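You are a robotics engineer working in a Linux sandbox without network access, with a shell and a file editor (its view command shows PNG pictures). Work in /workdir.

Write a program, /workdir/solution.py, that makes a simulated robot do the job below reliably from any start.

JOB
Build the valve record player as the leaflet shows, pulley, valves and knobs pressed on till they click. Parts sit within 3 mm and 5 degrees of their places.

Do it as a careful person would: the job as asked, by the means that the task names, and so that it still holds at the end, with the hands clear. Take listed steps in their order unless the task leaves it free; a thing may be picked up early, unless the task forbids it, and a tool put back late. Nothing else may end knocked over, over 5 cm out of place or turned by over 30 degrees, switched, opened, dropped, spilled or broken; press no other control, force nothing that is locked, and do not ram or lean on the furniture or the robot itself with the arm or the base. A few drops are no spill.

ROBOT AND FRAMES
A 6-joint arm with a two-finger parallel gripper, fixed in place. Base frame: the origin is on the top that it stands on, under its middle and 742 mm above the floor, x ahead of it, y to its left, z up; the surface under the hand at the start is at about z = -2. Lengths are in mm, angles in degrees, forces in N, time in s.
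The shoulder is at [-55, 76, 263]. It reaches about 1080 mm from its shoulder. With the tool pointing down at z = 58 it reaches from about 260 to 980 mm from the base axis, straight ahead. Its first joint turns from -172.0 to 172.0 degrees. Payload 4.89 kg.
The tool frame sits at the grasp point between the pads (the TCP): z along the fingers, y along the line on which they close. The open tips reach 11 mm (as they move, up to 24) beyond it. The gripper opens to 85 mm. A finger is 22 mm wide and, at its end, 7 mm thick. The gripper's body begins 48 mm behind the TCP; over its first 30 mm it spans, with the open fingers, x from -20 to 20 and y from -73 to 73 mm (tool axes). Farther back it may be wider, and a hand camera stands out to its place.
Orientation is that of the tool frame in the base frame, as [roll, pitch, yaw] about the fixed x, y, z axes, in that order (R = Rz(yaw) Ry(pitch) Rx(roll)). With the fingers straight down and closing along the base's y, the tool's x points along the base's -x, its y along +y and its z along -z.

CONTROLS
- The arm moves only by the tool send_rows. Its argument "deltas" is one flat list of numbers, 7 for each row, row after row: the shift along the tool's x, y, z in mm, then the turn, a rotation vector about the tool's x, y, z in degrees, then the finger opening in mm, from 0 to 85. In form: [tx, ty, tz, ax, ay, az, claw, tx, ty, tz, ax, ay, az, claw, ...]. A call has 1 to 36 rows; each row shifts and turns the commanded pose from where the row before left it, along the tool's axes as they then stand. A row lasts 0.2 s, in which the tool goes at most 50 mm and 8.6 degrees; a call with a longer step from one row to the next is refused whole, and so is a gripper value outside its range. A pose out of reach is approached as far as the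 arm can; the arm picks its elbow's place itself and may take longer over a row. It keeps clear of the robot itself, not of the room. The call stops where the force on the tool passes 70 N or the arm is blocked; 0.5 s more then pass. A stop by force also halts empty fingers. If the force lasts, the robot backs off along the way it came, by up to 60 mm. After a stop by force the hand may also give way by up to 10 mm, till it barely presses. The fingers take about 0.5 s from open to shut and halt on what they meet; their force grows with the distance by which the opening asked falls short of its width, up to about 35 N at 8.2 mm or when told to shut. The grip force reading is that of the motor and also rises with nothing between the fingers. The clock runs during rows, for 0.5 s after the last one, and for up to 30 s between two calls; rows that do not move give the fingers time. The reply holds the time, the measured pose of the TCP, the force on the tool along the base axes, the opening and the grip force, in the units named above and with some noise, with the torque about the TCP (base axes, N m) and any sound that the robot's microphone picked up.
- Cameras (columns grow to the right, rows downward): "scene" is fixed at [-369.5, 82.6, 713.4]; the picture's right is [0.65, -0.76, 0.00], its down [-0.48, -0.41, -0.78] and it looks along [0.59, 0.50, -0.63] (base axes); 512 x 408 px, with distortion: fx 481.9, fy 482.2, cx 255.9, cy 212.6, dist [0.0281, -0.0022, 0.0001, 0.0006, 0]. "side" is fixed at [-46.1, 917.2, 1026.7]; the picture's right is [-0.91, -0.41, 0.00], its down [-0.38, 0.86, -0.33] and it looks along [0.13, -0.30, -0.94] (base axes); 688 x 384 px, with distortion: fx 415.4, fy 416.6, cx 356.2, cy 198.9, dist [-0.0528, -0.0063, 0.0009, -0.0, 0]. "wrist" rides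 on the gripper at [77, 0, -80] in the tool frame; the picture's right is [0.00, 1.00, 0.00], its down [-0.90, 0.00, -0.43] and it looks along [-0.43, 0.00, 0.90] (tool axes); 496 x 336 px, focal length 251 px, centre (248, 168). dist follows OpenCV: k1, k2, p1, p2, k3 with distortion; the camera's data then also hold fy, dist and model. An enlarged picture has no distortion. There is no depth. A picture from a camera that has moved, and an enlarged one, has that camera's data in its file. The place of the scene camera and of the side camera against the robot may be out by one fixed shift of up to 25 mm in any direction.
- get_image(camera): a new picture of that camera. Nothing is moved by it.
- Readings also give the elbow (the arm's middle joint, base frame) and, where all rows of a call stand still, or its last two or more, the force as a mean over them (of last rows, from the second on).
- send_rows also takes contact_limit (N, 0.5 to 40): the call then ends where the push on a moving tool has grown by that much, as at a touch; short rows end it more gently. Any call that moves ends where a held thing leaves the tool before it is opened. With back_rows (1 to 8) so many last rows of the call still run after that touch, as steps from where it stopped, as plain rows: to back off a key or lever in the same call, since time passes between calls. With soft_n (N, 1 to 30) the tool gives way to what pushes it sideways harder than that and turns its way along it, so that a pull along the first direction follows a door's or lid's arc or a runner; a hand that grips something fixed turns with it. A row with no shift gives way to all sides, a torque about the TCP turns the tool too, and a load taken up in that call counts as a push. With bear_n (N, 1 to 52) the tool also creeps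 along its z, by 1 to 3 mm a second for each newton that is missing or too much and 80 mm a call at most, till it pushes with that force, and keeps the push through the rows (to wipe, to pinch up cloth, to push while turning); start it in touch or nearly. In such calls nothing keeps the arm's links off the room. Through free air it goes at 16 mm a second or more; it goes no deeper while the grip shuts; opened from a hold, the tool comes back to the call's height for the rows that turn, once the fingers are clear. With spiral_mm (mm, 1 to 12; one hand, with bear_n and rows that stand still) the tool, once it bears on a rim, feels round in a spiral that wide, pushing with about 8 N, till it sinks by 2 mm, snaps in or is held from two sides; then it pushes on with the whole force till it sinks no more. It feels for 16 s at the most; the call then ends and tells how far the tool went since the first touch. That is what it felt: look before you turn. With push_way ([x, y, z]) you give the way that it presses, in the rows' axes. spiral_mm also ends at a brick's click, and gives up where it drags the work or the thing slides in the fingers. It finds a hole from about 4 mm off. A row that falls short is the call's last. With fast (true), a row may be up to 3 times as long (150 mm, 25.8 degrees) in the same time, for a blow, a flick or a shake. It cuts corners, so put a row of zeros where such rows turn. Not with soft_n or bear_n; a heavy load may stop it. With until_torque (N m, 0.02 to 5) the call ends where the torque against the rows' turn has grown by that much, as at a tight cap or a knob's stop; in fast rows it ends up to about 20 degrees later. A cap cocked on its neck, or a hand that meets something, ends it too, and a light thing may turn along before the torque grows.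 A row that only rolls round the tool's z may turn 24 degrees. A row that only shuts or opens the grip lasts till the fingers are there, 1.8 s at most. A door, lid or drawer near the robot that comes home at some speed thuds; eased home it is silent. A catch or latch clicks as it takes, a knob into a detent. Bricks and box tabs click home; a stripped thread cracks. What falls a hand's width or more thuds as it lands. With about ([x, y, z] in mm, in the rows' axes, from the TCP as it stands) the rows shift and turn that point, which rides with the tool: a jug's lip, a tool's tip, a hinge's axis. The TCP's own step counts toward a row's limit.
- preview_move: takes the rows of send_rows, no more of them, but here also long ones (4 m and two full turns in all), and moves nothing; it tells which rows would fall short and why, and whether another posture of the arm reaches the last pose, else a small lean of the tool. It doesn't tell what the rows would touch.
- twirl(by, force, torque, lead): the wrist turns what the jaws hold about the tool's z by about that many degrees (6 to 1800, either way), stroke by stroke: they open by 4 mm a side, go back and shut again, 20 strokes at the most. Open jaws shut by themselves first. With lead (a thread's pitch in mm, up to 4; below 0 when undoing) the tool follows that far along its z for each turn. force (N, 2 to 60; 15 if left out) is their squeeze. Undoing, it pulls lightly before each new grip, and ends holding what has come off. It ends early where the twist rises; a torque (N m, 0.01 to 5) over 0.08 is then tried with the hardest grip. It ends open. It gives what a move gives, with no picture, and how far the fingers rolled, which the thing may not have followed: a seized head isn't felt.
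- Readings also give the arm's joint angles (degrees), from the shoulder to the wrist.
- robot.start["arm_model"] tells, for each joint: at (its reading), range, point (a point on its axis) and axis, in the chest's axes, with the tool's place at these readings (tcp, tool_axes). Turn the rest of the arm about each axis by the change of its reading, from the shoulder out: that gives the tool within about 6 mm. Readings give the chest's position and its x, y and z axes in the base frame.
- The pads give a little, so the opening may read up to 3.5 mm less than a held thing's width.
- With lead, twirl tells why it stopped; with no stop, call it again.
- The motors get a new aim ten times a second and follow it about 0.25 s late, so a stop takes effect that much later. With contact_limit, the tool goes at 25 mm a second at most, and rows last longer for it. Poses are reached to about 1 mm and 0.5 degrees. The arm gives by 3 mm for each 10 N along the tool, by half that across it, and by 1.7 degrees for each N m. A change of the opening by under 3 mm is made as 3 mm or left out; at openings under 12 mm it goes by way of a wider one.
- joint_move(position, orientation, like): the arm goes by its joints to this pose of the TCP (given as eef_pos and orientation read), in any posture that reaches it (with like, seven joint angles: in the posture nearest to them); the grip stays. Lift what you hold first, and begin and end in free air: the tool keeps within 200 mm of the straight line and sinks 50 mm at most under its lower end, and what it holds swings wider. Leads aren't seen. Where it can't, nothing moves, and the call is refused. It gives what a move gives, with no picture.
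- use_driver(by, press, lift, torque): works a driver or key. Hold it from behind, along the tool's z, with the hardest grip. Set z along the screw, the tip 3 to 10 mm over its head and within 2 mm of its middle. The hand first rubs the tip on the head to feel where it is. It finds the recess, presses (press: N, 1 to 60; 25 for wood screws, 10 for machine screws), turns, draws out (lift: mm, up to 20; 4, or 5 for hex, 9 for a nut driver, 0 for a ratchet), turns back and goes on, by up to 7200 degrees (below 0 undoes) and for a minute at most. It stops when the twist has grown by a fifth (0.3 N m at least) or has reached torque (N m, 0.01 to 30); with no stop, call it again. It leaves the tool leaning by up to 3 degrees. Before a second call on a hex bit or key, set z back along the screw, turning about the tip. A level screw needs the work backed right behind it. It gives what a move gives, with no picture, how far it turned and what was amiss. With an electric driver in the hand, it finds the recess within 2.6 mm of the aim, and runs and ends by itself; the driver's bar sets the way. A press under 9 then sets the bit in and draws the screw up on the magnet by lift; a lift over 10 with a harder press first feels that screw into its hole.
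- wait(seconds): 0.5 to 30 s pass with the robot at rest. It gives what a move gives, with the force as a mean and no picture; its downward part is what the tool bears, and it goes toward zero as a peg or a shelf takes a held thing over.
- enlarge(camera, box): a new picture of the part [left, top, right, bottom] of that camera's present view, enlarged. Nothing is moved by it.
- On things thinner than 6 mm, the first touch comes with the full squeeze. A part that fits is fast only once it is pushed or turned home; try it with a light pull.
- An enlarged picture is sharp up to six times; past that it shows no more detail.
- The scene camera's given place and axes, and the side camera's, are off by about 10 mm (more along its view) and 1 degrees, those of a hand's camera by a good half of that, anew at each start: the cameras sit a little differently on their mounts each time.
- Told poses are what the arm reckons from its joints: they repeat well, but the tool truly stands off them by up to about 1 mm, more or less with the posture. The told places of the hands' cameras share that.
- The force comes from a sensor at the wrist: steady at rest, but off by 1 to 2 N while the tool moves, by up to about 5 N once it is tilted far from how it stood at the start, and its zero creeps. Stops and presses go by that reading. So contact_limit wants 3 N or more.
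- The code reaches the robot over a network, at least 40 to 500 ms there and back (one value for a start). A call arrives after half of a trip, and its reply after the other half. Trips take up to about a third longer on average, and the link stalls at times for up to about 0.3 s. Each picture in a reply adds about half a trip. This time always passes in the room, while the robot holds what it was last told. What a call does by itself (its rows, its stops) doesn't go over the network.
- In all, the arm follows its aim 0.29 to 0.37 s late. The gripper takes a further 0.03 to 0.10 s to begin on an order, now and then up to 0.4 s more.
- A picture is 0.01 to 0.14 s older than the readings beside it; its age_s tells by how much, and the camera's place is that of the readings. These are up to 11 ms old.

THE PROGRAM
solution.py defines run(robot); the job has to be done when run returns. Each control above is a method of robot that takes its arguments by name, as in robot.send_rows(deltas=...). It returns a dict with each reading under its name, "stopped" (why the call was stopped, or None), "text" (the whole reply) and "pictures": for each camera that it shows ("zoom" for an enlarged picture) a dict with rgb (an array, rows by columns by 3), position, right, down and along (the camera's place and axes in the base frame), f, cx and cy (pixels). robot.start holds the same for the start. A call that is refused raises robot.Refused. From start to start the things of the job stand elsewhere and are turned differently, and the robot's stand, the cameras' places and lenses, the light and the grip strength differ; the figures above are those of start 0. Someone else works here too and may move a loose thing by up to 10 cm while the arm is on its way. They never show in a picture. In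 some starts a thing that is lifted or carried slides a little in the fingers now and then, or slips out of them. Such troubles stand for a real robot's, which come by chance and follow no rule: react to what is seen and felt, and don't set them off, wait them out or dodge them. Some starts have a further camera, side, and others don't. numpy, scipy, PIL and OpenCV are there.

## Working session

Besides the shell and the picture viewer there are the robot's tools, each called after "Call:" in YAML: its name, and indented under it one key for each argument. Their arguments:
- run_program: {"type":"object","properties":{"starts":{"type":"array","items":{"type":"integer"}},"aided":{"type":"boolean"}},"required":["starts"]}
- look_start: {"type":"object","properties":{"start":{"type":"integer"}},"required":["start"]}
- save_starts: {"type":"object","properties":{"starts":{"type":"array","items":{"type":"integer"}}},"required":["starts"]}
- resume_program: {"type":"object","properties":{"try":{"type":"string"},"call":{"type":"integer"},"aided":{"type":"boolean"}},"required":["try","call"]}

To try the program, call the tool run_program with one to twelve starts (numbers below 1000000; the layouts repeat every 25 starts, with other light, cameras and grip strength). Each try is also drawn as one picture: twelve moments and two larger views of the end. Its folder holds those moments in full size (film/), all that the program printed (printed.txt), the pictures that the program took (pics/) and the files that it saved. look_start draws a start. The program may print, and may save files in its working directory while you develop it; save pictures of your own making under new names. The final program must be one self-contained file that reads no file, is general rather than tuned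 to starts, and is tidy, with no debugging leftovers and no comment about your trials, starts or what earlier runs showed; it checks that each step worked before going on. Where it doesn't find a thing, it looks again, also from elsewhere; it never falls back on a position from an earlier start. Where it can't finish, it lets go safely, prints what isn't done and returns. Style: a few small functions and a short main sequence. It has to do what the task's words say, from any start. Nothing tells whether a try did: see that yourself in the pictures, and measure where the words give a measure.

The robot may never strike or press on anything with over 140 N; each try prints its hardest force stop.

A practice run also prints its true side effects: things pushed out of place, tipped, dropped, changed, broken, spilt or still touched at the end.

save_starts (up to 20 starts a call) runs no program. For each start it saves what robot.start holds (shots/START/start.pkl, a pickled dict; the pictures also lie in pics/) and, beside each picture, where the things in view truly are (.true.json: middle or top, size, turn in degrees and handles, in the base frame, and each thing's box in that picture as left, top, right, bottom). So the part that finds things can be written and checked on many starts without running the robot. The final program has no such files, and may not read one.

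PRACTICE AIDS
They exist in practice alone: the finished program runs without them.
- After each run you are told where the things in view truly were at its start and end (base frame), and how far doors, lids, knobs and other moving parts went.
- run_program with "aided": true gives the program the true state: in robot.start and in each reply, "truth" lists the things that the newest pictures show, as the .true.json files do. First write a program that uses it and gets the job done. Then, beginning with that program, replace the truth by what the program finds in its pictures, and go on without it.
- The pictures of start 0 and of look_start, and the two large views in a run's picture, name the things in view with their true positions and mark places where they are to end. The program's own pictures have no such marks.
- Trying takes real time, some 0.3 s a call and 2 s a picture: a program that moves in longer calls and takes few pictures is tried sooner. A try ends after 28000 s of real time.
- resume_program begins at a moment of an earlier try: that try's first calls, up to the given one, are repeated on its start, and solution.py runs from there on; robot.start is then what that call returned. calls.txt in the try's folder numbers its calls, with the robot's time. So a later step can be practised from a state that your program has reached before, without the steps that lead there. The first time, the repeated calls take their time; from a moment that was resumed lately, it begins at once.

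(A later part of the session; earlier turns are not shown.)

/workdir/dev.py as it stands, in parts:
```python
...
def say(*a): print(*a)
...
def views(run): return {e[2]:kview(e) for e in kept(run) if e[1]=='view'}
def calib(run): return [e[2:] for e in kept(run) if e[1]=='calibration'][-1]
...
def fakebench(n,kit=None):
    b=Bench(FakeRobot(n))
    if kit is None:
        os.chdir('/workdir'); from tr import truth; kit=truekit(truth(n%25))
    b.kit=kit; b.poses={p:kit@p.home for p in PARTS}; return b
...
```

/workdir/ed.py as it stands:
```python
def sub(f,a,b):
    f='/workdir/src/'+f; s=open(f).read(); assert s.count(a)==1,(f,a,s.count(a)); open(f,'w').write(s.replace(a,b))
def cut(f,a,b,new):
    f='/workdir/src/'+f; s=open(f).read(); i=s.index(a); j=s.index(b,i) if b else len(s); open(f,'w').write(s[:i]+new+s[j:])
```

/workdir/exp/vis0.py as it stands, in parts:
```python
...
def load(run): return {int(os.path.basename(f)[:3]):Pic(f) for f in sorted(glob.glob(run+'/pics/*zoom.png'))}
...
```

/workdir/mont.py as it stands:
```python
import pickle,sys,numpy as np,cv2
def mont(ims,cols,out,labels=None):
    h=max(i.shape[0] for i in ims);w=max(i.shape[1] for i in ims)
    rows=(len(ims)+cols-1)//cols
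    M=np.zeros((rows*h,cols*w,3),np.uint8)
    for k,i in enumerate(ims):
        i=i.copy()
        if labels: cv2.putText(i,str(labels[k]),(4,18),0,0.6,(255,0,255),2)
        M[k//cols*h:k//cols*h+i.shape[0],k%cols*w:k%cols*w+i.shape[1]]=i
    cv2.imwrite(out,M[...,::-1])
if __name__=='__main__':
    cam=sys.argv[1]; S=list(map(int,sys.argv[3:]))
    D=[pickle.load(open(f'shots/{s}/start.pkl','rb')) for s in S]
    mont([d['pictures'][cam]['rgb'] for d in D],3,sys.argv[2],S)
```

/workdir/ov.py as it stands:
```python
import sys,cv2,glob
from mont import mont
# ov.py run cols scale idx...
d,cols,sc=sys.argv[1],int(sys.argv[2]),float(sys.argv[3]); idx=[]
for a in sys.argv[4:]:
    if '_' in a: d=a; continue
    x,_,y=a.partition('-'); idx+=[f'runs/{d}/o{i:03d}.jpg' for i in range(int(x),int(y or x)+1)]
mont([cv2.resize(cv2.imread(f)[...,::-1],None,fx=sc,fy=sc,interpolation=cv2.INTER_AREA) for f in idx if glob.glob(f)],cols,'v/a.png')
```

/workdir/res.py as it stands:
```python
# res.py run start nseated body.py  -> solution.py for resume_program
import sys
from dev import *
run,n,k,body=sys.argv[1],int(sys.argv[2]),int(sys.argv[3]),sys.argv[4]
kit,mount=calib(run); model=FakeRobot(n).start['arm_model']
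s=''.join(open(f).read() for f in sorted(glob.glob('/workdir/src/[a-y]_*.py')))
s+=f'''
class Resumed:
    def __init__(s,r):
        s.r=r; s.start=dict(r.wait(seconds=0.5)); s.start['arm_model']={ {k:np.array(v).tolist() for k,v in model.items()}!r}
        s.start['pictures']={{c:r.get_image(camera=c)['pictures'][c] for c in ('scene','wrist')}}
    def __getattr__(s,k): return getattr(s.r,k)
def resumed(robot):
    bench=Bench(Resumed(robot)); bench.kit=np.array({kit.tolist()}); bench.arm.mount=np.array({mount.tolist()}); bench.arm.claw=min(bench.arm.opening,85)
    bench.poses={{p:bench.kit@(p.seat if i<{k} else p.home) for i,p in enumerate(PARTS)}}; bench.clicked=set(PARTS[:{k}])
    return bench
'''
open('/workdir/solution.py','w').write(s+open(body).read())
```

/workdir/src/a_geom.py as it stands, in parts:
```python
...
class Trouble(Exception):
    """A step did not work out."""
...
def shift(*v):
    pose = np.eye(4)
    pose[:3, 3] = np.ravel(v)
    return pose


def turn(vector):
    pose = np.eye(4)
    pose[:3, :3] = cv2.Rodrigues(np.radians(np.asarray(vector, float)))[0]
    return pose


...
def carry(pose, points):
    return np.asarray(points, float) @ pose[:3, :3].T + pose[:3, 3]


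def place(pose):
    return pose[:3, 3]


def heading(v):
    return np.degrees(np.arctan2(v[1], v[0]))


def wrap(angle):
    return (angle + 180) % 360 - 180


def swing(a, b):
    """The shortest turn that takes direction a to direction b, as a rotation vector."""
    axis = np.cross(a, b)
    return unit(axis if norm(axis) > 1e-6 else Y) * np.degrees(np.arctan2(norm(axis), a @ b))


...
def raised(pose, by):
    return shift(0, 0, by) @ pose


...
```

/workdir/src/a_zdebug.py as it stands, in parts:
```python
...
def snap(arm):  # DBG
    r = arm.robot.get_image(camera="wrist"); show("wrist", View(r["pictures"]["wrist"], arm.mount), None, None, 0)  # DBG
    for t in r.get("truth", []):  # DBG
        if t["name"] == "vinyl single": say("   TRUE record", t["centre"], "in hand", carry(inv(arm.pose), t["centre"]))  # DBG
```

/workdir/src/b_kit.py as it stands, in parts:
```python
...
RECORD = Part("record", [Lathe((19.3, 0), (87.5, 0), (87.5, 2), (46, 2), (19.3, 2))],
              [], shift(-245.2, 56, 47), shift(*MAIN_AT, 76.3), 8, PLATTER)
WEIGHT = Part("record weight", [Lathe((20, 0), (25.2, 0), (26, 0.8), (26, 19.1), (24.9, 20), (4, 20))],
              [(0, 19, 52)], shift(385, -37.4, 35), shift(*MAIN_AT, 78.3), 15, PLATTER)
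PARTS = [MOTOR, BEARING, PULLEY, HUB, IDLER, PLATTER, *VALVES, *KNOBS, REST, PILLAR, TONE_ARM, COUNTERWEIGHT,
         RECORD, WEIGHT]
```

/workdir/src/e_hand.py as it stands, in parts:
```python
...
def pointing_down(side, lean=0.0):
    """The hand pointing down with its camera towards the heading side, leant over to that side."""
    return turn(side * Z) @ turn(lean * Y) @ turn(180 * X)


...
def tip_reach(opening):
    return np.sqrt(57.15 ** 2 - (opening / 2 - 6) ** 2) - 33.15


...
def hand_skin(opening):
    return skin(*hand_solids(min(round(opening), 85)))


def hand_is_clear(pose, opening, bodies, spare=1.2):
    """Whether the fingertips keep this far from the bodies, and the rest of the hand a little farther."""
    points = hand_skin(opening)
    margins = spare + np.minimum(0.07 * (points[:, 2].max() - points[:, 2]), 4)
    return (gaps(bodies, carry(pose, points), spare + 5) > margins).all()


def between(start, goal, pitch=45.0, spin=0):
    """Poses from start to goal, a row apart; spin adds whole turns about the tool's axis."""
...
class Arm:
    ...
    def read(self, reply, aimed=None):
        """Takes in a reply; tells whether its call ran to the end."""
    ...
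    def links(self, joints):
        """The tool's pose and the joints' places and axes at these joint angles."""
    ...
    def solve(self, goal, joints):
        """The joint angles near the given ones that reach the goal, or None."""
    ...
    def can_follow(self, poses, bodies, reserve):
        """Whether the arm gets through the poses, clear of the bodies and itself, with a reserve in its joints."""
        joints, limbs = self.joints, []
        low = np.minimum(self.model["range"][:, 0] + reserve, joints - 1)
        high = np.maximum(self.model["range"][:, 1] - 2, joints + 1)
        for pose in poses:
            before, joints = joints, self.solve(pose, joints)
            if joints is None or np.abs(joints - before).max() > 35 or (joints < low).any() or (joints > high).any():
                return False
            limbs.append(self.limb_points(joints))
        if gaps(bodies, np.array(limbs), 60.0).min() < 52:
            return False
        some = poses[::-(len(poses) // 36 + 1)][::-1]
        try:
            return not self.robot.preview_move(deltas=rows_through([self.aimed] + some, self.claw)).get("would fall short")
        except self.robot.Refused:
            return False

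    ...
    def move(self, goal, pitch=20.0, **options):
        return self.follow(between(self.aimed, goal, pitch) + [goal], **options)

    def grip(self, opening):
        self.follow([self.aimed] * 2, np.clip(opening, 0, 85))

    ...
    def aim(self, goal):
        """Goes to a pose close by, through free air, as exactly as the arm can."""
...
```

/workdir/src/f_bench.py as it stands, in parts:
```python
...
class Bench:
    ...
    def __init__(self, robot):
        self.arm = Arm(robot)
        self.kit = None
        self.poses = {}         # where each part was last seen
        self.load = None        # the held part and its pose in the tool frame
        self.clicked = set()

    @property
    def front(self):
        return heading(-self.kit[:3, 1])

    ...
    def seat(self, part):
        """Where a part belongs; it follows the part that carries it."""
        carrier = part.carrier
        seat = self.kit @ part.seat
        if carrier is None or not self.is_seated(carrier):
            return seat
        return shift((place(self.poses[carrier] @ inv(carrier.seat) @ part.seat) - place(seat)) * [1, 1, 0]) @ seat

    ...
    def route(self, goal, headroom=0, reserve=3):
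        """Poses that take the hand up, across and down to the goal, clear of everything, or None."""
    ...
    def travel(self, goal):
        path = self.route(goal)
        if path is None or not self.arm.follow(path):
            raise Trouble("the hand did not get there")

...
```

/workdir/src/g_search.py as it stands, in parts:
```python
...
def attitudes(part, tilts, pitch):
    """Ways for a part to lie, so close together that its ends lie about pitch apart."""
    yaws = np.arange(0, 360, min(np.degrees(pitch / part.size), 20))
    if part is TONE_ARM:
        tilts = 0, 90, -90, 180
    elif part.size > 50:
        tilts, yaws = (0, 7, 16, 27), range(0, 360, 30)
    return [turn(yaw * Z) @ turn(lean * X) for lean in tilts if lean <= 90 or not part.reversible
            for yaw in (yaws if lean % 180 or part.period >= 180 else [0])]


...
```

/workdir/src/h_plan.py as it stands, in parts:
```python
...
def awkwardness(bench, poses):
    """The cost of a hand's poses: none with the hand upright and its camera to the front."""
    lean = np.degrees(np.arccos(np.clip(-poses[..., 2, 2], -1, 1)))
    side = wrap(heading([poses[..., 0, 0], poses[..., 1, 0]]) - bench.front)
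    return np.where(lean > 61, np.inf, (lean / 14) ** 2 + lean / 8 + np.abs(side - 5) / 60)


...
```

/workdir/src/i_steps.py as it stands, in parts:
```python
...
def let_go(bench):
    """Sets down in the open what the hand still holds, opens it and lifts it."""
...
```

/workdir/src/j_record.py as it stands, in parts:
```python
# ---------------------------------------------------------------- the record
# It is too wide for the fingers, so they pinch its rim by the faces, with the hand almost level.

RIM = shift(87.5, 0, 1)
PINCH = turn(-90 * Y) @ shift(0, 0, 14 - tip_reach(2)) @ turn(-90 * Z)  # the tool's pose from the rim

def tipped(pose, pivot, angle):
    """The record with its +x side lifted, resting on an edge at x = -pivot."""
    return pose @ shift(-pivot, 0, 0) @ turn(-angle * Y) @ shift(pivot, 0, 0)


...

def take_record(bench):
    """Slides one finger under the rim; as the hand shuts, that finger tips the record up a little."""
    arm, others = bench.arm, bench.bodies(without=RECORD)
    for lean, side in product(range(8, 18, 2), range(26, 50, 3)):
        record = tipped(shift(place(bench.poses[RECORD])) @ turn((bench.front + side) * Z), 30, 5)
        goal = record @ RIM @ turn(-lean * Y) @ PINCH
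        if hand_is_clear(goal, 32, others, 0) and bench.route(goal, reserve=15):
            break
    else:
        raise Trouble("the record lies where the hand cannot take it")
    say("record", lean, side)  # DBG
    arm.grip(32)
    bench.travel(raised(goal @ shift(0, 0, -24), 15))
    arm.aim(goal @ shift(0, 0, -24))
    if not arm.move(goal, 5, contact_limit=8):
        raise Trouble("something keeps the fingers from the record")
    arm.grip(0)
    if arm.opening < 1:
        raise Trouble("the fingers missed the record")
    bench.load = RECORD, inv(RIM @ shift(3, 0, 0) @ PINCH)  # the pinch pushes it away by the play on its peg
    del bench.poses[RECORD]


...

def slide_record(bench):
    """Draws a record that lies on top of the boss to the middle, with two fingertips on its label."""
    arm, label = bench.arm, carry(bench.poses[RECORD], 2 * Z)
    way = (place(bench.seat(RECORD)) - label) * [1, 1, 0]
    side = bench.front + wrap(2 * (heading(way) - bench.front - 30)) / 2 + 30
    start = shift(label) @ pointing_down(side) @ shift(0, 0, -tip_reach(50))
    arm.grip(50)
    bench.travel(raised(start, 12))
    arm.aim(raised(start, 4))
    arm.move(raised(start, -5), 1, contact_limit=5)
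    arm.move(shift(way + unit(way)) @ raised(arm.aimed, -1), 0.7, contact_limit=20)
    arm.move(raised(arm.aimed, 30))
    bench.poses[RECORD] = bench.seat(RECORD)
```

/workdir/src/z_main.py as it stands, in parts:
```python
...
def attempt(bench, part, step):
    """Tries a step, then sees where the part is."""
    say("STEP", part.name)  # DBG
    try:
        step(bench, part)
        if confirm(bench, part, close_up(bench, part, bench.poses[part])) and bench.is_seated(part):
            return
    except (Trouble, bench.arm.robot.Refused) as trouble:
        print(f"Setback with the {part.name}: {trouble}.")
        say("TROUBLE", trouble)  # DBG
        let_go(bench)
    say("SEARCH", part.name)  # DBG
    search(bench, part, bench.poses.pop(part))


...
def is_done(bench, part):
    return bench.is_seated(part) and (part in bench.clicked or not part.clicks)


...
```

```bash
cd /workdir && cat > t.py <<'EOF'
from ed import *
cut('j_record.py','RIM = shift','def tipped','''def pinch(skew, lean=0):
    """The tool's pose at the rim's +x side; skew turns the hand in the record's plane, lean lifts the wrist."""
    return shift(87.5, 0, 1) @ turn(skew * Z) @ turn(-(90 + lean) * Y) @ shift(0, 0, 14 - tip_reach(2)) @ turn(-90 * Z)


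''')
cut('j_record.py','def take_record','def slide_record','''def choose_pinch(bench):
    """The squarest pinch that the hand has room for: the tool's pose and its skew."""
    pose, bodies, others = bench.poses[RECORD], bench.bodies(), bench.bodies(without=RECORD)
    record = shift(place(pose)) @ turn(swing(Z, pose[:3, 2]))
    ways = sorted(product(range(-45, 46, 15), range(0, 20, 2)), key=lambda way: abs(way[0]) / 5 + way[1])
    for (skew, lean), side in product(ways, sorted(range(-75, 120, 3), key=abs)):
        goal = tipped(record @ turn((bench.front + 26 + side - skew) * Z), 30, lean / 2.6) @ pinch(skew, lean)
        way_down = (raised(goal @ shift(0, 0, -30), height) for height in (0, 20, 50))
        if carry(goal, hand_skin(32))[:, 2].min() > bench.kit[2, 3] and hand_is_clear(goal, 32, others, 0):
            if all(hand_is_clear(tool, 32, bodies, 0) for tool in way_down) and bench.route(goal, reserve=15):
                say("record", skew, lean, side)  # DBG
                return goal, skew
    raise Trouble("the record lies where the hand cannot take it")


def take_record(bench):
    """Slides one finger under the rim; as the hand shuts, that finger tips the record up a little."""
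    arm = bench.arm
    arm.grip(32)
    goal, skew = choose_pinch(bench)
    bench.travel(raised(goal @ shift(0, 0, -30), 15))
    arm.aim(goal @ shift(0, 0, -30))
    if not arm.move(goal, 5, contact_limit=8):
        raise Trouble("something keeps the fingers from the record")
    arm.grip(0)
    if arm.opening < 1:
        raise Trouble("the fingers missed the record")
    bench.load = RECORD, shift(0, 0, 3) @ inv(pinch(skew))  # the closing fingers push it away a little
    del bench.poses[RECORD]


def put_record(bench):
    """Lowers the hole over the platter's boss, far side first, and slips the lower finger out."""
    arm = bench.arm
    goals = [tipped(bench.seat(RECORD) @ turn((side - 55) * Z), 82, angle) @ inv(bench.load[1])
             for angle, side in product((4.2, 4.7, 5.2, 6), sorted(range(-60, 35, 5), key=abs))]
    goal = next((goal for goal in goals if hand_is_clear(goal, 2, bench.bodies(), 0) and bench.route(goal)), None)
    if goal is None:
        raise Trouble("the hand has no room by the platter")
    say("  record put", [g is goal for g in goals].index(True), wrap(heading(-goal[:3, 2]) - bench.front))  # DBG
    bench.travel(raised(goal, 35))
    snap(arm)  # DBG
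    arm.aim(raised(goal, 6))
    arm.move(raised(arm.aimed, -6), 2)
    arm.grip(6)
    bench.poses[RECORD], bench.load = bench.seat(RECORD), None
    arm.move(arm.aimed @ shift(0, 0, -35), 3)


''')
sub('j_record.py','''almost level.

def pinch''','''almost level.

def pinch''')
sub('e_hand.py','''        some = poses[::-(len(poses) // 36 + 1)][::-1]
''','''        some = poses[::-(len(poses) // 35 + 1)][::-1] + [raised(poses[-1], -1.4 * reserve)]
''')
sub('h_plan.py','''    return np.where(lean > 61, np.inf, (lean / 14) ** 2 + lean / 8 + np.abs(side - 5) / 60)
''','''    cost = np.where(lean > 61, np.inf, (lean / 14) ** 2 + lean / 8 + np.abs(side - 5) / 60)
    for failed in bench.failures:
        alike = (poses[..., :3, :3] * failed[:3, :3]).sum(-2).clip(0) ** [8, 8, 100]
        cost += 2 * alike.sum(-1) * (norm(poses[..., :3, 3] - place(failed), axis=-1) < 25)
    return cost
''')
sub('h_plan.py','''none with the hand upright and its camera to the front."""''','''none if upright, with the camera to the front, and unlike any that failed."""''')
sub('f_bench.py','''        self.clicked = set()
''','''        self.clicked = set()    # the parts that have been pressed home
        self.failures = []      # the hand's poses when a step went wrong
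''')
sub('z_main.py','''        let_go(bench)
    say("SEARCH"''','''        bench.failures.append(bench.arm.pose)
        let_go(bench)
    say("SEARCH"''')
sub('g_search.py','tilts, yaws = (0, 7, 16, 27), range(0, 360, 30)','tilts, yaws = (0, 7, 16, 27, 38, 50), range(0, 360, 20)')
EOF
python3 t.py; cat > t.py <<'EOF'
from dev import *
exec(open('src/j_record.py').read())
def level(b):
    arm=b.arm; j=arm.joints
    for p in between(arm.pose,b.kit@shift(120,-100,330)@pointing_down(-90)): j=arm.solve(p,j)
    arm.joints=np.r_[j[:4],j[4]-100,-90,-90]; arm.pose=arm.aimed=arm.links(arm.joints)[0]; arm.opening=32
for n in list(range(25))+[-13]:
    b=fakebench(n) if n>=0 else fakebench(13,calib('021_start13')[0]); kit=b.kit
    b.poses={p:kit@(p.home if p in (RECORD,WEIGHT) else p.seat) for p in PARTS}
    if n<0: b.poses[RECORD]=views('021_start13')[95].fit
    level(b); t=time.time(); print(n,end=' ')
    try: goal,skew=choose_pinch(b)
    except Trouble as e: print(e); continue
    del b.poses[RECORD]
    for skew in ([skew] if n else (-45,-30,-15,0,15,30,45)):
        hold=shift(0, 0, 3) @ inv(pinch(skew)); b.load=RECORD,hold
        ok=next(((angle,side) for angle, side in product((4.2, 4.7, 5.2, 6), sorted(range(-60, 35, 5), key=abs)) if hand_is_clear(g:=tipped(b.seat(RECORD) @ turn((side - 55) * Z), 82, angle) @ inv(hold),2,b.bodies(),0) and b.route(g)),None)
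        print('      put',skew,ok,'%.1fs'%(time.time()-t))
EOF
python3 t.py | paste - - | head -50
```

```text
0 record 0 14 6	      put -45 None 5.9s
      put -30 None 10.5s	      put -15 (4.2, 10) 10.6s
      put 0 (4.2, 0) 10.6s	      put 15 (4.2, -5) 10.7s
      put 30 (4.7, -15) 10.8s	      put 45 (5.2, -30) 11.0s
1 record 0 12 3	      put 0 (4.2, 0) 0.8s
2 record 0 12 3	      put 0 (4.2, 0) 0.8s
3 record 15 12 12	      put 15 (4.2, -5) 5.5s
4 record 0 12 3	      put 0 (4.2, 0) 0.8s
5 record 0 12 3	      put 0 (4.2, 0) 0.9s
6 record 15 12 12	      put 15 (4.2, -5) 5.4s
7 record 15 12 9	      put 15 (4.2, -5) 5.6s
8 record 0 14 6	      put 0 (4.2, 0) 3.4s
9 record 0 12 3	      put 0 (4.2, 0) 0.7s
10 record 30 14 21	      put 30 (4.7, -15) 20.2s
11 record 0 14 6	      put 0 (4.2, 0) 2.8s
12 record 0 12 3	      put 0 (4.2, 0) 0.7s
13 record 0 12 0	      put 0 (4.2, 0) 0.6s
14 record 0 12 3	      put 0 (4.2, 0) 0.7s
15 record 0 14 6	      put 0 (4.2, 0) 2.8s
16 record 0 14 6	      put 0 (4.2, 0) 2.8s
17 record 0 12 3	      put 0 (4.2, 0) 0.8s
18 record 0 14 3	      put 0 (4.2, 0) 2.7s
19 record 0 12 0	      put 0 (4.2, 0) 0.6s
20 record 0 14 6	      put 0 (4.2, 0) 2.9s
21 record 15 12 9	      put 15 (4.2, -5) 4.9s
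22 record 0 14 3	      put 0 (4.2, 0) 2.5s
23 record 0 12 0	      put 0 (4.2, 0) 0.6s
24 record 0 12 3	      put 0 (4.2, 0) 0.7s
-13 record 0 12 9	      put 0 (4.2, 0) 3.5s
```

```bash
cd /workdir && sed -i 's/product(range(-45, 46, 15), range(0, 20, 2))/product(range(-15, 46, 15), range(0, 20, 2))/' src/j_record.py && cat > exp/rest.py <<'EOF'

def run(robot):
    bench=resumed(robot)
    try:
        for part, tries in product(PARTS, range(4)):
            if not is_done(bench, part):
                attempt(bench, part, advance_record if part is RECORD else advance)
    except Trouble as e: print(e)
    bench.arm.move(raised(bench.arm.aimed, 100))
EOF
cat src/z_main.py exp/rest.py > exp/b2.py; python3 res.py 021_start10 10 15 exp/b2.py; awk '$2>873 && $2<881' runs/021_start10/calls.txt;  awk '$2>849 && $2<856' runs/021_start13/calls.txt; grep "STEP record" runs/021_start3/log.txt | head -1
```

```text
621 873.2 s send_rows
622 874.9 s send_rows
623 875.2 s enlarge
624 876.3 s preview_move
625 880.3 s send_rows
626 880.7 s enlarge
734 849.4 s joint_move
735 850.7 s send_rows
736 852.2 s send_rows
737 852.3 s preview_move
738 854.5 s send_rows
739 854.5 s enlarge
740 854.7 s preview_move
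 825.9 STEP record
```

Call:
resume_program:
  try: "021_start10"
  call: 623
  aided: true

```text
start 10: the program ran to its end; ended at 995 s after 60 calls; force stops 0; side effects: none; picture: runs/023_start10/film.png
truly, at the start (base frame, mm): main bearing middle [55.0, 526.0, 10.0], turned 56.0 degrees; spindle hub middle [190.0, 339.0, 45.0], turned -91.0 degrees; drive motor middle [120.0, 405.0, 60.0], turned -91.0 degrees; vinyl single middle [361.0, 967.0, 48.0], turned -91.0 degrees; idler wheel middle [191.0, 469.0, 41.0], turned -91.0 degrees; arm pillar middle [401.0, 467.0, 49.0], turned -91.0 degrees; platter middle [173.0, 969.0, 34.0], turned -91.0 degrees; record weight middle [260.0, 338.0, 45.0], turned -91.0 degrees; tone arm middle [134.0, 685.0, 29.0], turned -1.0 degrees; arm rest middle [400.0, 402.0, 50.0], turned -91.0 degrees; counterweight middle [400.0, 337.0, 42.0], turned -91.0 degrees; motor pulley middle [120.0, 340.0, 41.0], turned -91.0 degrees; radio valve middle [331.0, 467.0, 58.0], turned -91.0 degrees; radio valve middle [330.0, 402.0, 58.0], turned -91.0 degrees; radio valve middle [330.0, 337.0, 58.0], turned -91.0 degrees; control knob middle [261.0, 468.0, 43.0], turned -91.0 degrees
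truly, at the end (base frame, mm): main bearing middle [302.0, 723.0, 40.0], turned 14.0 degrees; spindle hub middle [302.0, 723.0, 65.0], turned -91.0 degrees; drive motor middle [389.0, 811.0, 48.0], turned -61.0 degrees; vinyl single middle [302.0, 722.0, 77.0], turned -83.0 degrees; idler wheel middle [381.0, 788.0, 67.0], turned -46.0 degrees; arm pillar middle [367.0, 600.0, 61.0], turned -33.0 degrees; platter middle [302.0, 723.0, 74.0], turned -166.0 degrees; record weight middle [302.0, 722.0, 88.0], turned -91.0 degrees; tone arm middle [307.0, 600.0, 87.0], turned -90.0 degrees; arm rest middle [272.0, 601.0, 61.0], turned -91.0 degrees; counterweight middle [399.0, 600.0, 90.0], turned -91.0 degrees; motor pulley middle [389.0, 811.0, 67.0], turned -61.0 degrees; radio valve middle [398.0, 548.0, 80.0], turned -91.0 degrees; radio valve middle [356.0, 548.0, 80.0], turned -91.0 degrees; radio valve middle [314.0, 549.0, 80.0], turned -91.0 degrees; control knob middle [270.0, 549.0, 58.0], turned -91.0 degrees
```

```bash
cd /workdir && cut -c1-160 runs/023_start10/log.txt | sed -n 10,75p; python3 res.py 021_start13 13 15 exp/b2.py
```

```text
 895.6     . [117.9 763.5 508.5] [ 0.5 -1.1 -1. ] 28.8 0.0 
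 897.5     . [251.3 711.8 432.3] [-0.9  1.5 -2. ] 28.8 0.1 
 898.9     . [251.2 711.9 432.4] [-0.9   1.58 -1.84] 31.9 0.1 
 898.9 record 30 14 18
 920.5     . [248.6 920.1  86.7] [-1.3  2.6 -2.3] 31.9 0.0 
 921.7     . [248.6 920.4  72.7] [-1.1  2.7 -2.6] 31.9 0.0 
 921.7       aim [ 0.05 -0.06 -0.64]
 924.3     . [268.6 940.   62. ] [-1.4  2.5 -2.5] 31.9 0.1 
 925.9     . [269.  940.9  63.9] [-1.55  2.28 -1.06] 4.8 29.6 
 925.9   record put 24 50.08
 931.6     . [211.1 683.3 127.2] [-1.1  2.7 -3.1] 2.0 26.7 
 931.6   view 2 wrist 0 real 1530
 931.6    TRUE record [302.0, 721.0, 119.0] in hand [-44.78  -0.27  88.01]
 933.5     . [211.3 683.4  98. ] [-1.2  2.5 -2.8] 2.0 27.1 
 934.9     . [211.3 683.5  98.1] [-1.4  2.6 -2.7] 2.0 27.0 
 936.3     . [210.3 683.4  99.3] [-1.4  2.8 -3.2] 2.0 26.9 
 937.7     . [210.2 684.5  97.9] [-0.6  2.9 -3. ] 2.0 27.2 
 937.7       aim [ 0.7  -0.77  0.51]
 939.7     . [211.1 684.2  92.1] [-0.8  2.8 -2.4] 2.0 27.0 
 941.7     . [210.9 684.1  92.2] [-1.51  2.16 -2.32] 5.9 0.1 
 945.3     . [188.6 658.   95. ] [-0.8  2.7 -2.5] 5.9 0.0 
 949.7     . [251.5 711.9 432.1] [-0.55  1.33 -1.71] 5.9 0.1 
 951.6     . [118.3 762.4 508. ] [ 1.1 -0.9 -1.5] 5.9 0.1 
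 953.7     . [ -2.4 713.8 522.1] [ 1.9 -2.4 -0.2] 5.9 0.1 
 955.6     . [-39.2 636.4 449.7] [ 1.8 -3.3  1.2] 5.9 0.0 
 957.5     . [ 40.  598.3 353.6] [ 1.3 -2.3  0.7] 5.9 0.0 
 959.4     . [199.8 603.7 330.9] [ 0.1 -0.3 -0.5] 5.9 0.1 
 959.4   view 3 record 0.69 real 1574
 959.4    off [ 1.07  0.57 76.3 ] [ 1.07  0.57 -0.  ]
 959.4 STEP record weight
 959.4 plan record weight cost 3.3 w 52.0 tip [0.  0.  1.5] short 0 (0, 0) (0, 0) depth 15 tilt 0
 963.2     . [199.7 603.7 330.8] [ 0.   -0.34 -0.44] 66.0 0.0 
 967.2     . [259.2 337.4  99.4] [ 0.2 -0.2  0. ] 66.0 0.0 
 967.2   view 4 record weight 0.66 real 1580
 967.2    off [383.95 -37.45  34.99] [-1.05 -0.05 -0.01]
 969.1     . [259.3 338.9  83.5] [ 0.  -0.5 -0.1] 66.0 0.1 
 971.5     . [259.8 338.9  57.5] [-0.1 -0.1 -0.2] 66.0 0.1 
 972.8     . [259.8 338.9  57.6] [ 0.1 -0.1 -0.1] 66.0 0.0 
 972.8       aim [-0.15 -0.16 -0.4 ]
 974.4     . [259.7 338.9  57.5] [-0.45 -0.59  0.5 ] 51.9 28.9 
 980.2     . [300.9 722.7 134.1] [ 0.2 -0.1 -2.8] 51.9 28.1 
 980.2    in hand [0.02 0.3  0.02] [-0.    0.12 -0.  ] 0.83 free [-0.31  0.25  0.45] [ 0.    0.05 -0.  ] 0.92
 980.2   view 5 held record weight 0.83 real 1607
 982.2     . [301.2 722.5 117.8] [ 0.6 -0.2 -2.6] 51.9 29.0 
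 982.2       aim [-0.08 -0.36  0.03]
 984.7     . [301.3 722.4 111. ] [ 1.3  0.5 -0.6] 51.9 28.5 
 984.7    entered 4.83 [ 1.3  0.5 -0.6] spiral 0
 986.7     . [301.6 722.5 100.3] [ 0.8  0.1 -2.3] 51.9 28.4 
 986.7    left [ 0.48  0.36 -0.53] [ 0.8  0.1 -2.3]
 988.1     . [301.6 722.5 100.3] [ 0.8 -0.1 -2.4] 51.9 28.0 
 989.7     . [301.6 722.7 100.7] [ 0.53 -0.19 -0.44] 59.6 0.0 
 991.3     . [301.6 722.6 130.9] [ 0.4 -0.3 -0.7] 59.6 0.1 
 991.3   view 6 record weight 0.48 real 1656
 991.3    off [-0.63  0.07 78.3 ] [-0.63  0.07 -0.  ]
 994.4     . [301.5 723.1 230.7] [ 0.4  0.1 -0.8] 59.6 0.1 
```

Call:
resume_program:
  try: "021_start13"
  call: 736
  aided: true

```text
start 13: the program ran to its end; ended at 1155 s after 148 calls; force stops 0; side effects: none; picture: runs/024_start13/film.png
truly, at the start (base frame, mm): main bearing middle [404.0, 296.0, 10.0], turned -150.0 degrees; spindle hub middle [482.0, 254.0, 43.0], turned -37.0 degrees; drive motor middle [361.0, 170.0, 60.0], turned -138.0 degrees; vinyl single middle [937.0, 377.0, 48.0], turned -138.0 degrees; idler wheel middle [456.0, 162.0, 41.0], turned -138.0 degrees; arm pillar middle [598.0, 6.0, 49.0], turned -138.0 degrees; platter middle [810.0, 516.0, 34.0], turned -138.0 degrees; record weight middle [407.0, 22.0, 45.0], turned -138.0 degrees; tone arm middle [575.0, 351.0, 29.0], turned -48.0 degrees; arm rest middle [550.0, -38.0, 50.0], turned -138.0 degrees; counterweight middle [502.0, -81.0, 42.0], turned -138.0 degrees; motor pulley middle [313.0, 126.0, 41.0], turned -138.0 degrees; radio valve middle [551.0, 58.0, 58.0], turned -138.0 degrees; radio valve middle [503.0, 14.0, 58.0], turned -138.0 degrees; radio valve middle [455.0, -30.0, 58.0], turned -138.0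 degrees; control knob middle [504.0, 110.0, 43.0], turned -138.0 degrees
truly, at the end (base frame, mm): main bearing middle [718.0, 253.0, 40.0], turned 177.0 degrees; spindle hub middle [718.0, 253.0, 65.0], turned -40.0 degrees; drive motor middle [842.0, 249.0, 48.0], turned -107.0 degrees; vinyl single middle [718.0, 253.0, 77.0], turned -109.0 degrees; idler wheel middle [818.0, 240.0, 67.0], turned -83.0 degrees; arm pillar middle [673.0, 122.0, 61.0], turned -78.0 degrees; platter middle [718.0, 253.0, 74.0], turned -137.0 degrees; record weight middle [718.0, 253.0, 88.0], turned -138.0 degrees; tone arm middle [633.0, 166.0, 87.0], turned -137.0 degrees; arm rest middle [609.0, 192.0, 61.0], turned -138.0 degrees; counterweight middle [695.0, 98.0, 90.0], turned -138.0 degrees; motor pulley middle [842.0, 249.0, 67.0], turned -92.0 degrees; radio valve middle [656.0, 64.0, 80.0], turned -138.0 degrees; radio valve middle [627.0, 95.0, 80.0], turned -134.0 degrees; radio valve middle [599.0, 126.0, 80.0], turned -138.0 degrees; control knob middle [569.0, 158.0, 58.0], turned -138.0 degrees
Setback with the record: the hand did not get there.
```

```bash
cd /workdir && grep -v "^ *[0-9.]* *\. .*[0-9] $" runs/024_start13/log.txt | cut -c1-170 | sed -n 14,60p; grep "view.* record weight" runs/02[01]*/log.txt | grep -v "held\|examine" | awk '{print $1,$7}' | tr '\n' ' ' | sed 's/runs\///g; s/\/log.txt://g'
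```

```text
 889.4   view 7 examine record 0.23 real 1411
 911.5 examined [-257.17   57.87   21.  ] 0.0 13.0 0.23
 911.5   view 8 examine record 0.23 real 1439
 911.5   view 9 examine record 0.23 real 1439
 926.8   view 10 overview record 0 real 1453
 926.8 leads [(0.46, array([-134.,   10.,   27.])), (0.18, array([-174.,  202.,   18.]))]
 939.2 examined [-134.03    9.22   49.92] 28.73 -0.41 0.86
 939.2   view 11 examine record 0.86 real 1478
 939.2   view 12 examine record 0.86 real 1478
 939.2 STEP record
 959.3   view 13 record 0.92 real 1488
 959.3    off [-133.47    9.     49.04] [ 0.08 -0.28 -0.  ]
 972.6 record 0 12 6
 983.4       aim [0.03 1.   0.31]
 987.1   record put 0 35.0
 989.0     . [736.9 372.1 180.7] [-0.4  1.2  2.5] 0.0 32.9 stopped in row 6: the held thing left the tool; the commanded pose is now the measured one
1001.2 TROUBLE the hand did not get there
1004.1 SEARCH record
1010.6 examined [109.4  -63.86 120.79] 51.21 4.96 0.19
1010.6   view 14 examine record 0.19 real 1548
1010.6   view 15 examine record 0.19 real 1548
1031.2   view 16 overview record 0 real 1562
1031.2 leads []
1037.8   view 17 overview record 0 real 1569
1037.8 leads []
1044.2   view 18 overview record 0 real 1576
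1044.2 leads []
1051.3   view 19 overview record 0 real 1585
1051.3 leads [(0.21, array([-153.,  -18.,   27.])), (0.15, array([-147.,   26.,   27.])), (0.14, array([-35., -29.,  96.]))]
1063.8 examined [-138.63    3.16   48.6 ] 27.73 -0.35 0.87
1063.8   view 20 examine record 0.87 real 1604
1063.8   view 21 examine record 0.87 real 1604
1063.8 STEP record
1078.0   view 22 record 0.77 real 1611
1078.0    off [-138.41    2.78   47.71] [-0.24 -0.29 -0.  ]
1091.2 record 0 4 6
1096.5       aim [ 0.22 -0.33  0.1 ]
1100.2   record put 0 35.0
1104.5   view 23 wrist 0 real 1641
1104.5    TRUE record [715.0, 254.0, 119.0] in hand [ 0.24 -0.09 97.15]
1105.7       aim [-0.11  0.17  0.09]
1124.8   view 24 record 0.76 real 1670
1124.8    off [-0.01  0.66 76.3 ] [-0.01  0.66  0.  ]
1124.8 STEP record weight
1124.8 plan record weight cost 3.3 w 52.0 tip [0.  0.  1.5] short 0 (0, 0) (0, 0) depth 15 tilt 0
1131.0   view 25 record weight 0.7 real 1675
1131.0    off [384.42 -37.62  34.99] [-0.58 -0.22 -0.01]
020_start10 0.81 020_start16 0.79 020_start20 0.79 020_start201019.8 real 020_start201039.7 real 020_start9 0.82 020_start91481.6 real 020_start91507.9 real 021_start10 0.82 021_start12 0.8 021_start121209.6 real 021_start121232.6 real 021_start13 0.76 021_start15 0.81 021_start151151.3 real 021_start151186.2 real 021_start151220.8 real 021_start151255.5 real 021_start151290.1 real 021_start151324.6 real 021_start151359.4 real 021_start151393.8 real 021_start151428.0 real 021_start16 0.81 021_start16 0.76 021_start16 0.75 021_start17 0.77 021_start17 0.59 021_start17 0.5 021_start21 0.81 021_start3 0.79 
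```

```bash
cd /workdir && python3 ov.py 023_start10 3 0.6 3 6 024_start13 14 18-20; cat runs/021*/log.txt | grep " view " | grep -v "examine\|overview\|survey\|wrist" | awk '{s=$(NF-2); n=""; for(i=4;i<NF-2;i++) n=n" "$i; if(s>0.3){ if(!(n in m)||s<m[n])m[n]=s; c[n]++; t[n]+=s}} END{for(n in m) printf "%s min %.2f mean %.2f;",n,m[n],t[n]/c[n]}'
```

```text
 held counterweight min 0.77 mean 0.82; held idler wheel min 0.78 mean 0.84; held spindle hub min 0.59 mean 0.65; drive motor min 0.67 mean 0.77; held control knob min 0.67 mean 0.77; main bearing min 0.47 mean 0.75; arm pillar min 0.68 mean 0.78; record weight min 0.50 mean 0.74; tone arm min 0.67 mean 0.77; held main bearing min 0.58 mean 0.77; held tone arm min 0.71 mean 0.76; platter min 0.57 mean 0.64; record min 0.76 mean 0.87; spindle hub min 0.65 mean 0.72; held arm pillar min 0.56 mean 0.74; held drive motor min 0.71 mean 0.83; held radio valve min 0.42 mean 0.61; counterweight min 0.75 mean 0.84; motor pulley min 0.68 mean 0.78; held record weight min 0.85 mean 0.86; held motor pulley min 0.61 mean 0.70; arm rest min 0.54 mean 0.66; idler wheel min 0.81 mean 0.85; held arm rest min 0.53 mean 0.59; control knob min 0.71 mean 0.81; held platter min 0.44 mean 0.57; radio valve min 0.51 mean 0.67;
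```

View /workdir/v/a.png

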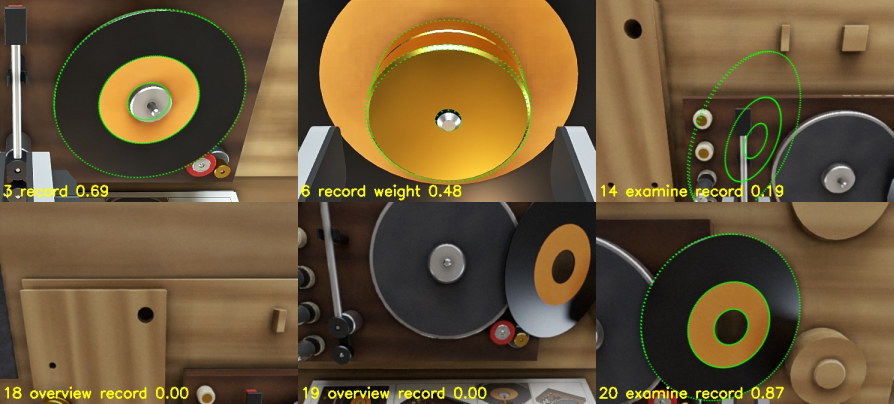

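```bash
cd /workdir && sed -n 322,374p runs/021_start13/log.txt | cut -c1-170; for s in 3 10 12 13 15 16 17 21; do echo -n "$s: $(grep -c 'heard: snap' runs/021_start$s/log.txt) snaps, spirals $(grep -c 'spiral [1-9]' runs/021_start$s/log.txt); "; done; ls runs/021_start13 | grep -v "^o[0-9]"; cat runs/021_start13/printed.txt | head -5
```

```text
 470.1    in hand [ 0.24  0.26 -0.  ] [-0.02 -0.    0.  ] 0.53 free [-0.38  0.26  0.33] [-0.04 -0.8  -0.02] 0.51
 470.1   view 57 held radio valve 0.53 real 983
 471.5     . [627.7  94.4  92.7] [0.1 0.4 0.7] 22.4 36.8 
 471.5       aim [-0.16  0.34 -0.  ]
 473.6     . [627.6  94.2  90.2] [-3.8  0.9 13.1] 22.4 36.8 
 473.6    entered 0.5 [-3.8  0.9 13.1] spiral 0
 475.0     . [627.4  95.5 108.7] [-0.2  0.3 -0.3] 22.4 36.4 
 475.0    in hand [-0.15  0.11 -0.  ] [-0.01 -0.01  0.  ] 0.54 free [-0.61  0.13  0.24] [-0.02 -0.62 -0.01] 0.56
 475.0   view 58 held radio valve 0.54 real 1006
 476.2     . [627.2  94.6  93. ] [-0.5  0.2  0.1] 22.4 36.3 
 476.2       aim [ 0.17  0.17 -0.3 ]
 483.5     . [626.2  96.3  86.8] [-0.86  0.34  7.37] 22.4 36.6 stopped in row 8: it sank and bears again, or is held from two sides; the commanded pose is now the measure
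 483.5    entered 3.9 [-0.86  0.34  7.37] spiral 3
 484.8     . [626.3  96.3  86.5] [-3.8  0.3 11.7] 22.4 36.6 
 484.8    left [-1.07  1.53  3.8 ] [-3.8  0.3 11.7]
 485.9     . [626.1  96.   83.4] [-2.9 -0.6 11.2] 22.4 35.8  heard: snap
 485.9    pressed 1 25 [-2.9 -0.6 11.2] [-1.27  1.23  0.7 ]
 487.1     . [626.1  96.   83.4] [-0.3  0.6  0.6] 22.4 36.1 
 488.4     . [626.1  96.   83.3] [-0.58  0.49  0.28] 28.8 0.0 
 490.1     . [625.9  96.1 155.7] [-0.1  0.   0.1] 28.8 0.0 
 490.1   view 59 radio valve 0.63 real 1075
 490.1    off [173.37  54.36  49.  ] [-0.12 -2.5   0.  ]
 490.1 SEARCH radio valve
 492.6     . [648.9  70.2 223.4] [-0.35  0.17  0.78] 28.8 0.0 
 496.9     . [618.6  91.7 227.5] [-0.81  0.54  0.7 ] 28.8 0.1 
 496.9 examined [173.88  53.89  80.14] 5.91 0.67 0.63
 496.9   view 60 examine radio valve 0.63 real 1092
 496.9   view 61 examine radio valve 0.63 real 1092
 496.9 STEP radio valve
 509.9     . [618.6  91.6 227.5] [-0.94  0.57  0.73] 0.0 32.4 
 513.9     . [626.1  94.6 149.6] [-0.08  0.19  0.48] 0.0 33.2 
 514.9     . [626.9  95.5 143.4] [0.1 0.  0.3] 0.0 33.0 
 516.0     . [627.7  94.9 143.4] [-0.1  0.3  0.4] 0.0 33.3 
 517.1     . [627.7  94.9 143.4] [-0.1  0.3  0.5] 0.0 32.9 
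 518.3     . [626.6  95.6 143.5] [-0.5  0.8  0.4] 0.0 33.2 
 518.3       aim [ 0.61 -0.51 -0.07]
 521.4     . [627.6  95.5 135.7] [0.  0.8 0.9] 0.0 30.3 stopped in row 12: the force on the tool changed by as much as was asked; the commanded pose now lies on the row's
 525.3     . [627.6  95.4 135.4] [-0.3  0.7  3.6] 0.0 30.4 
 526.4     . [627.7  94.7 135.3] [-1.5 -0.6 10. ] 0.0 30.8 
 527.6     . [627.8  94.6 135.3] [-2.5 -1.4 16.8] 0.0 31.1 
 528.7     . [628.2  94.3 135.2] [-3.9 -2.2 23.9] 0.0 31.0 
 529.9     . [628.7  94.2 135.1] [-4.9 -2.5 30.8] 0.0 30.4 
 531.0     . [628.9  94.2 135.1] [-6.3 -2.6 38. ] 0.0 30.3 
 532.1     . [629.3  94.3 135.2] [-7.2 -2.2 45.4] 0.0 31.8 
 533.3     . [629.7  94.  135.2] [-8.5 -1.1 52.2] 0.0 31.3 
 534.4     . [629.7  94.1 135.2] [-8.7 -1.6 58.7] 0.0 31.2 
 534.4    pressed 0 54 [-8.7 -1.6 58.7] [ 2.49 -0.99 -0.23]
 536.0     . [627.2  94.4 160.7] [0.  0.5 0.3] 0.0 33.1 
 537.5     . [627.2  94.5 160.6] [0.07 0.36 0.1 ] 40.0 0.1 
 537.5   view 62 radio valve 0.56 real 1194
 537.5    off [172.8   56.43  49.  ] [-0.8   0.03 -0.  ]
 537.5 STEP radio valve
 537.5 plan radio valve cost 5.1 w 22.0 tip [0.  0.  9.5] short 0 (0, 0) (0, 0) depth 8 tilt 0
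3: 6 snaps, spirals 3; 10: 6 snaps, spirals 2; 12: 6 snaps, spirals 3; 13: 6 snaps, spirals 3; 15: 6 snaps, spirals 4; 16: 6 snaps, spirals 3; 17: 6 snaps, spirals 4; 21: 6 snaps, spirals 4; calls.txt
film
film.png
keep.pkl
log.txt
pics
printed.txt
solution.py
Setback with the tone arm: the hand did not get there.
Setback with the record: the hand did not get there.
Setback with the record: the record lies where the hand cannot take it.
Setback with the record: the record lies where the hand cannot take it.
Setback with the record: the record lies where the hand cannot take it.
```

```bash
cd /workdir && cat > off.py <<'EOF'
# off.py prefix: the last confirm offset of each step that ended well
import sys,re,glob,collections,numpy as np
D=collections.defaultdict(list)
for d in sorted(sum((glob.glob('/workdir/runs/'+a+'*') for a in sys.argv[1:]),[])):
    L=open(d+'/log.txt').read().split('\n')
    for i,l in enumerate(L[:-1]):
        if '  off [' in l and ('STEP' in L[i+1] or 'SEARCH' in L[i+1]) and 'view' in L[i-1]:
            v=np.array(re.findall(r'\[(.*?)\]',l)[1].split(),float); n=' '.join(L[i-1].split()[3:-3])
            D[n].append(np.hypot(*v[:2]))
for n,v in D.items(): print('%-14s'%n,len(v),'median %.1f'%np.median(v),'top',np.sort(v)[-6:].round(1))
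EOF
python3 off.py 021; python3 -c "
import json;d=json.load(open('/workdir/shots/0/pics/000_scene.true.json'));print([t for t in (d if isinstance(d,list) else d['things']) if 'valve' in t['name']][0])"
```

```text
drive motor    8 median 0.4 top [0.3 0.4 0.4 0.4 0.9 1. ]
main bearing   8 median 0.4 top [0.3 0.4 0.4 0.5 0.7 1.9]
motor pulley   8 median 0.6 top [0.5 0.6 0.7 0.7 0.8 0.9]
spindle hub    8 median 0.4 top [0.3 0.4 0.4 0.6 1.  2. ]
idler wheel    8 median 0.2 top [0.1 0.2 0.2 0.2 0.4 0.5]
platter        8 median 0.6 top [0.3 0.6 0.7 0.8 0.8 1. ]
radio valve    25 median 0.8 top [1.1 1.1 1.2 1.3 1.3 2.5]
control knob   16 median 0.3 top [0.4 0.4 0.5 0.8 0.8 0.8]
arm rest       8 median 0.4 top [0.3 0.3 0.4 0.4 0.4 0.6]
arm pillar     10 median 0.5 top [0.5 0.5 0.5 0.6 0.7 0.8]
tone arm       8 median 0.4 top [0.3 0.4 0.4 0.4 0.8 1.1]
counterweight  8 median 0.3 top [0.2 0.2 0.3 0.4 0.5 0.6]
record         4 median 0.5 top [0.3 0.4 0.7 1. ]
{'name': 'radio valve', 'centre': [288.0, 404.0, 58.0], 'size': [22.0, 22.0, 62.0], 'yaw': -94.0, 'tilt': 0, 'foot_top_z': [27.0, 89.0], 'box': [339, 218, 353, 244]}
```

```bash
cd /workdir && grep -B2 "STEP" runs/021*/log.txt | grep -A1 "view.*\(bearing\|hub\)" | grep -v "^--" | sed 's/runs.021_//; s/.log.txt-//' | tr -s ' ' | paste - - | cut -c1-130 | grep -v examine; grep -n "view.* main bearing 0.4\|held radio valve 0.4\|held platter 0.4" runs/021*/log.txt | tr -s ' '
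```

```text
start10 292.4 view 34 main bearing 0.91 real 494	start10 292.4 off [-0.09 0.25 25. ] [-0.09 0.25 -0. ]
start10 391.9 view 40 spindle hub 0.68 real 718	start10 391.9 off [-0. 0.23 29. ] [ 0.08 -0.02 -0. ]
start12 590.1 view 45 main bearing 0.8 real 855	start12 590.1 off [-0.45 0.09 25. ] [-0.23 0.29 -0. ]
start12 687.9 view 51 spindle hub 0.76 real 1069	start12 687.9 off [-0.37 -0.17 28.99] [ 0.08 -0.27 -0.01]
start13 277.3 view 39 main bearing 0.81 real 532	start13 277.3 off [ 0.15 -0.29 25.01] [ 0.15 -0.29 0.01]
start13 358.2 view 45 spindle hub 0.69 real 736	start13 358.2 off [ 0.26 -0.07 29. ] [ 0.12 0.22 -0. ]
start15 515.5 view 39 main bearing 0.79 real 738	start15 515.5 off [-0.54 0.24 25. ] [-0.43 0.58 -0. ]
start15 636.3 view 46 spindle hub 0.69 real 994	start15 636.3 off [-0.91 0.46 29. ] [-0.37 0.22 -0. ]
start16 280.3 view 40 main bearing 0.8 real 555	start16 280.3 off [-0.49 0.34 25. ] [-0.16 0.25 0. ]
start16 366.0 view 46 spindle hub 0.73 real 745	start16 366.0 off [-1.05 1.14 29. ] [-0.55 0.79 -0. ]
start17/log.txt: 339.9 STEP main bearing	start17 391.3 view 50 main bearing 0.47 real 687
start17 391.3 off [ 0.6 -1.8 24.99] [ 0.6 -1.8 -0.01]	start17 461.7 view 57 spindle hub 0.66 real 842
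start17 461.7 off [-0.72 -0.32 29. ] [-1.32 1.49 -0. ]	start21 408.6 view 49 main bearing 0.8 real 727
start21 408.6 off [-0.72 0.3 25. ] [-0.28 0.36 0. ]	start21 489.3 view 55 spindle hub 0.8 real 925
start21 489.3 off [-1.21 0.67 28.99] [-0.49 0.37 -0.01]	start3 267.2 view 35 main bearing 0.78 real 495
start3 267.2 off [-0.6 -0.27 25. ] [-0.09 -0.37 -0. ]	start3 362.4 view 41 spindle hub 0.72 real 712
start3 362.4 off [-0.96 -0.36 29. ] [-0.36 -0.09 -0. ]	
runs/021_start10/log.txt:254: 495.2 view 46 held platter 0.44 real 893
runs/021_start13/log.txt:288: 432.1 view 53 held radio valve 0.42 real 860
runs/021_start13/log.txt:295: 437.0 view 54 held radio valve 0.45 real 882
runs/021_start17/log.txt:205: 391.3 view 50 main bearing 0.47 real 687
```

```bash
cd /workdir && python3 ov.py 021_start17 3 0.7 48-50 021_start10 46 021_start13 53 57; sed -n 181,206p runs/021_start17/log.txt | tr -s ' ' | cut -c1-130 | grep -v "^ [0-9.]* \. "
```

```text
 339.9 STEP main bearing
 339.9 plan main bearing cost 47.9 w 28.0 tip [ 0.78 -2.9 27.03] short 6 (25, -78) (60, 15) depth 22 tilt 0
 369.1 view 48 main bearing 0.61 real 646
 369.1 off [ 147.2 -253.73 7.93] [-0.23 -0.22 -0. ]
 373.4 aim [ 0.15 -0.07 -0.26]
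 381.9 target [-0.04 0.08 0. ] 0.22
 381.9 in hand [ 0.19 -0.16 -0. ] [ 0. 0.04 -0.07] 0.58 free [-0.33 -0.08 1.17] [ 0. -0.42 -0.26] 0.65
 381.9 view 49 held main bearing 0.58 real 662
 383.4 aim [ 0.19 -0.16 -0.48]
 385.5 entered 6.52 [ 0.5 -0.4 -1. ] spiral 0
 387.3 left [-0.09 0.26 5.28] [ 0.4 -0.2 -1.7]
 391.3 view 50 main bearing 0.47 real 687
 391.3 off [ 0.6 -1.8 24.99] [ 0.6 -1.8 -0.01]
```

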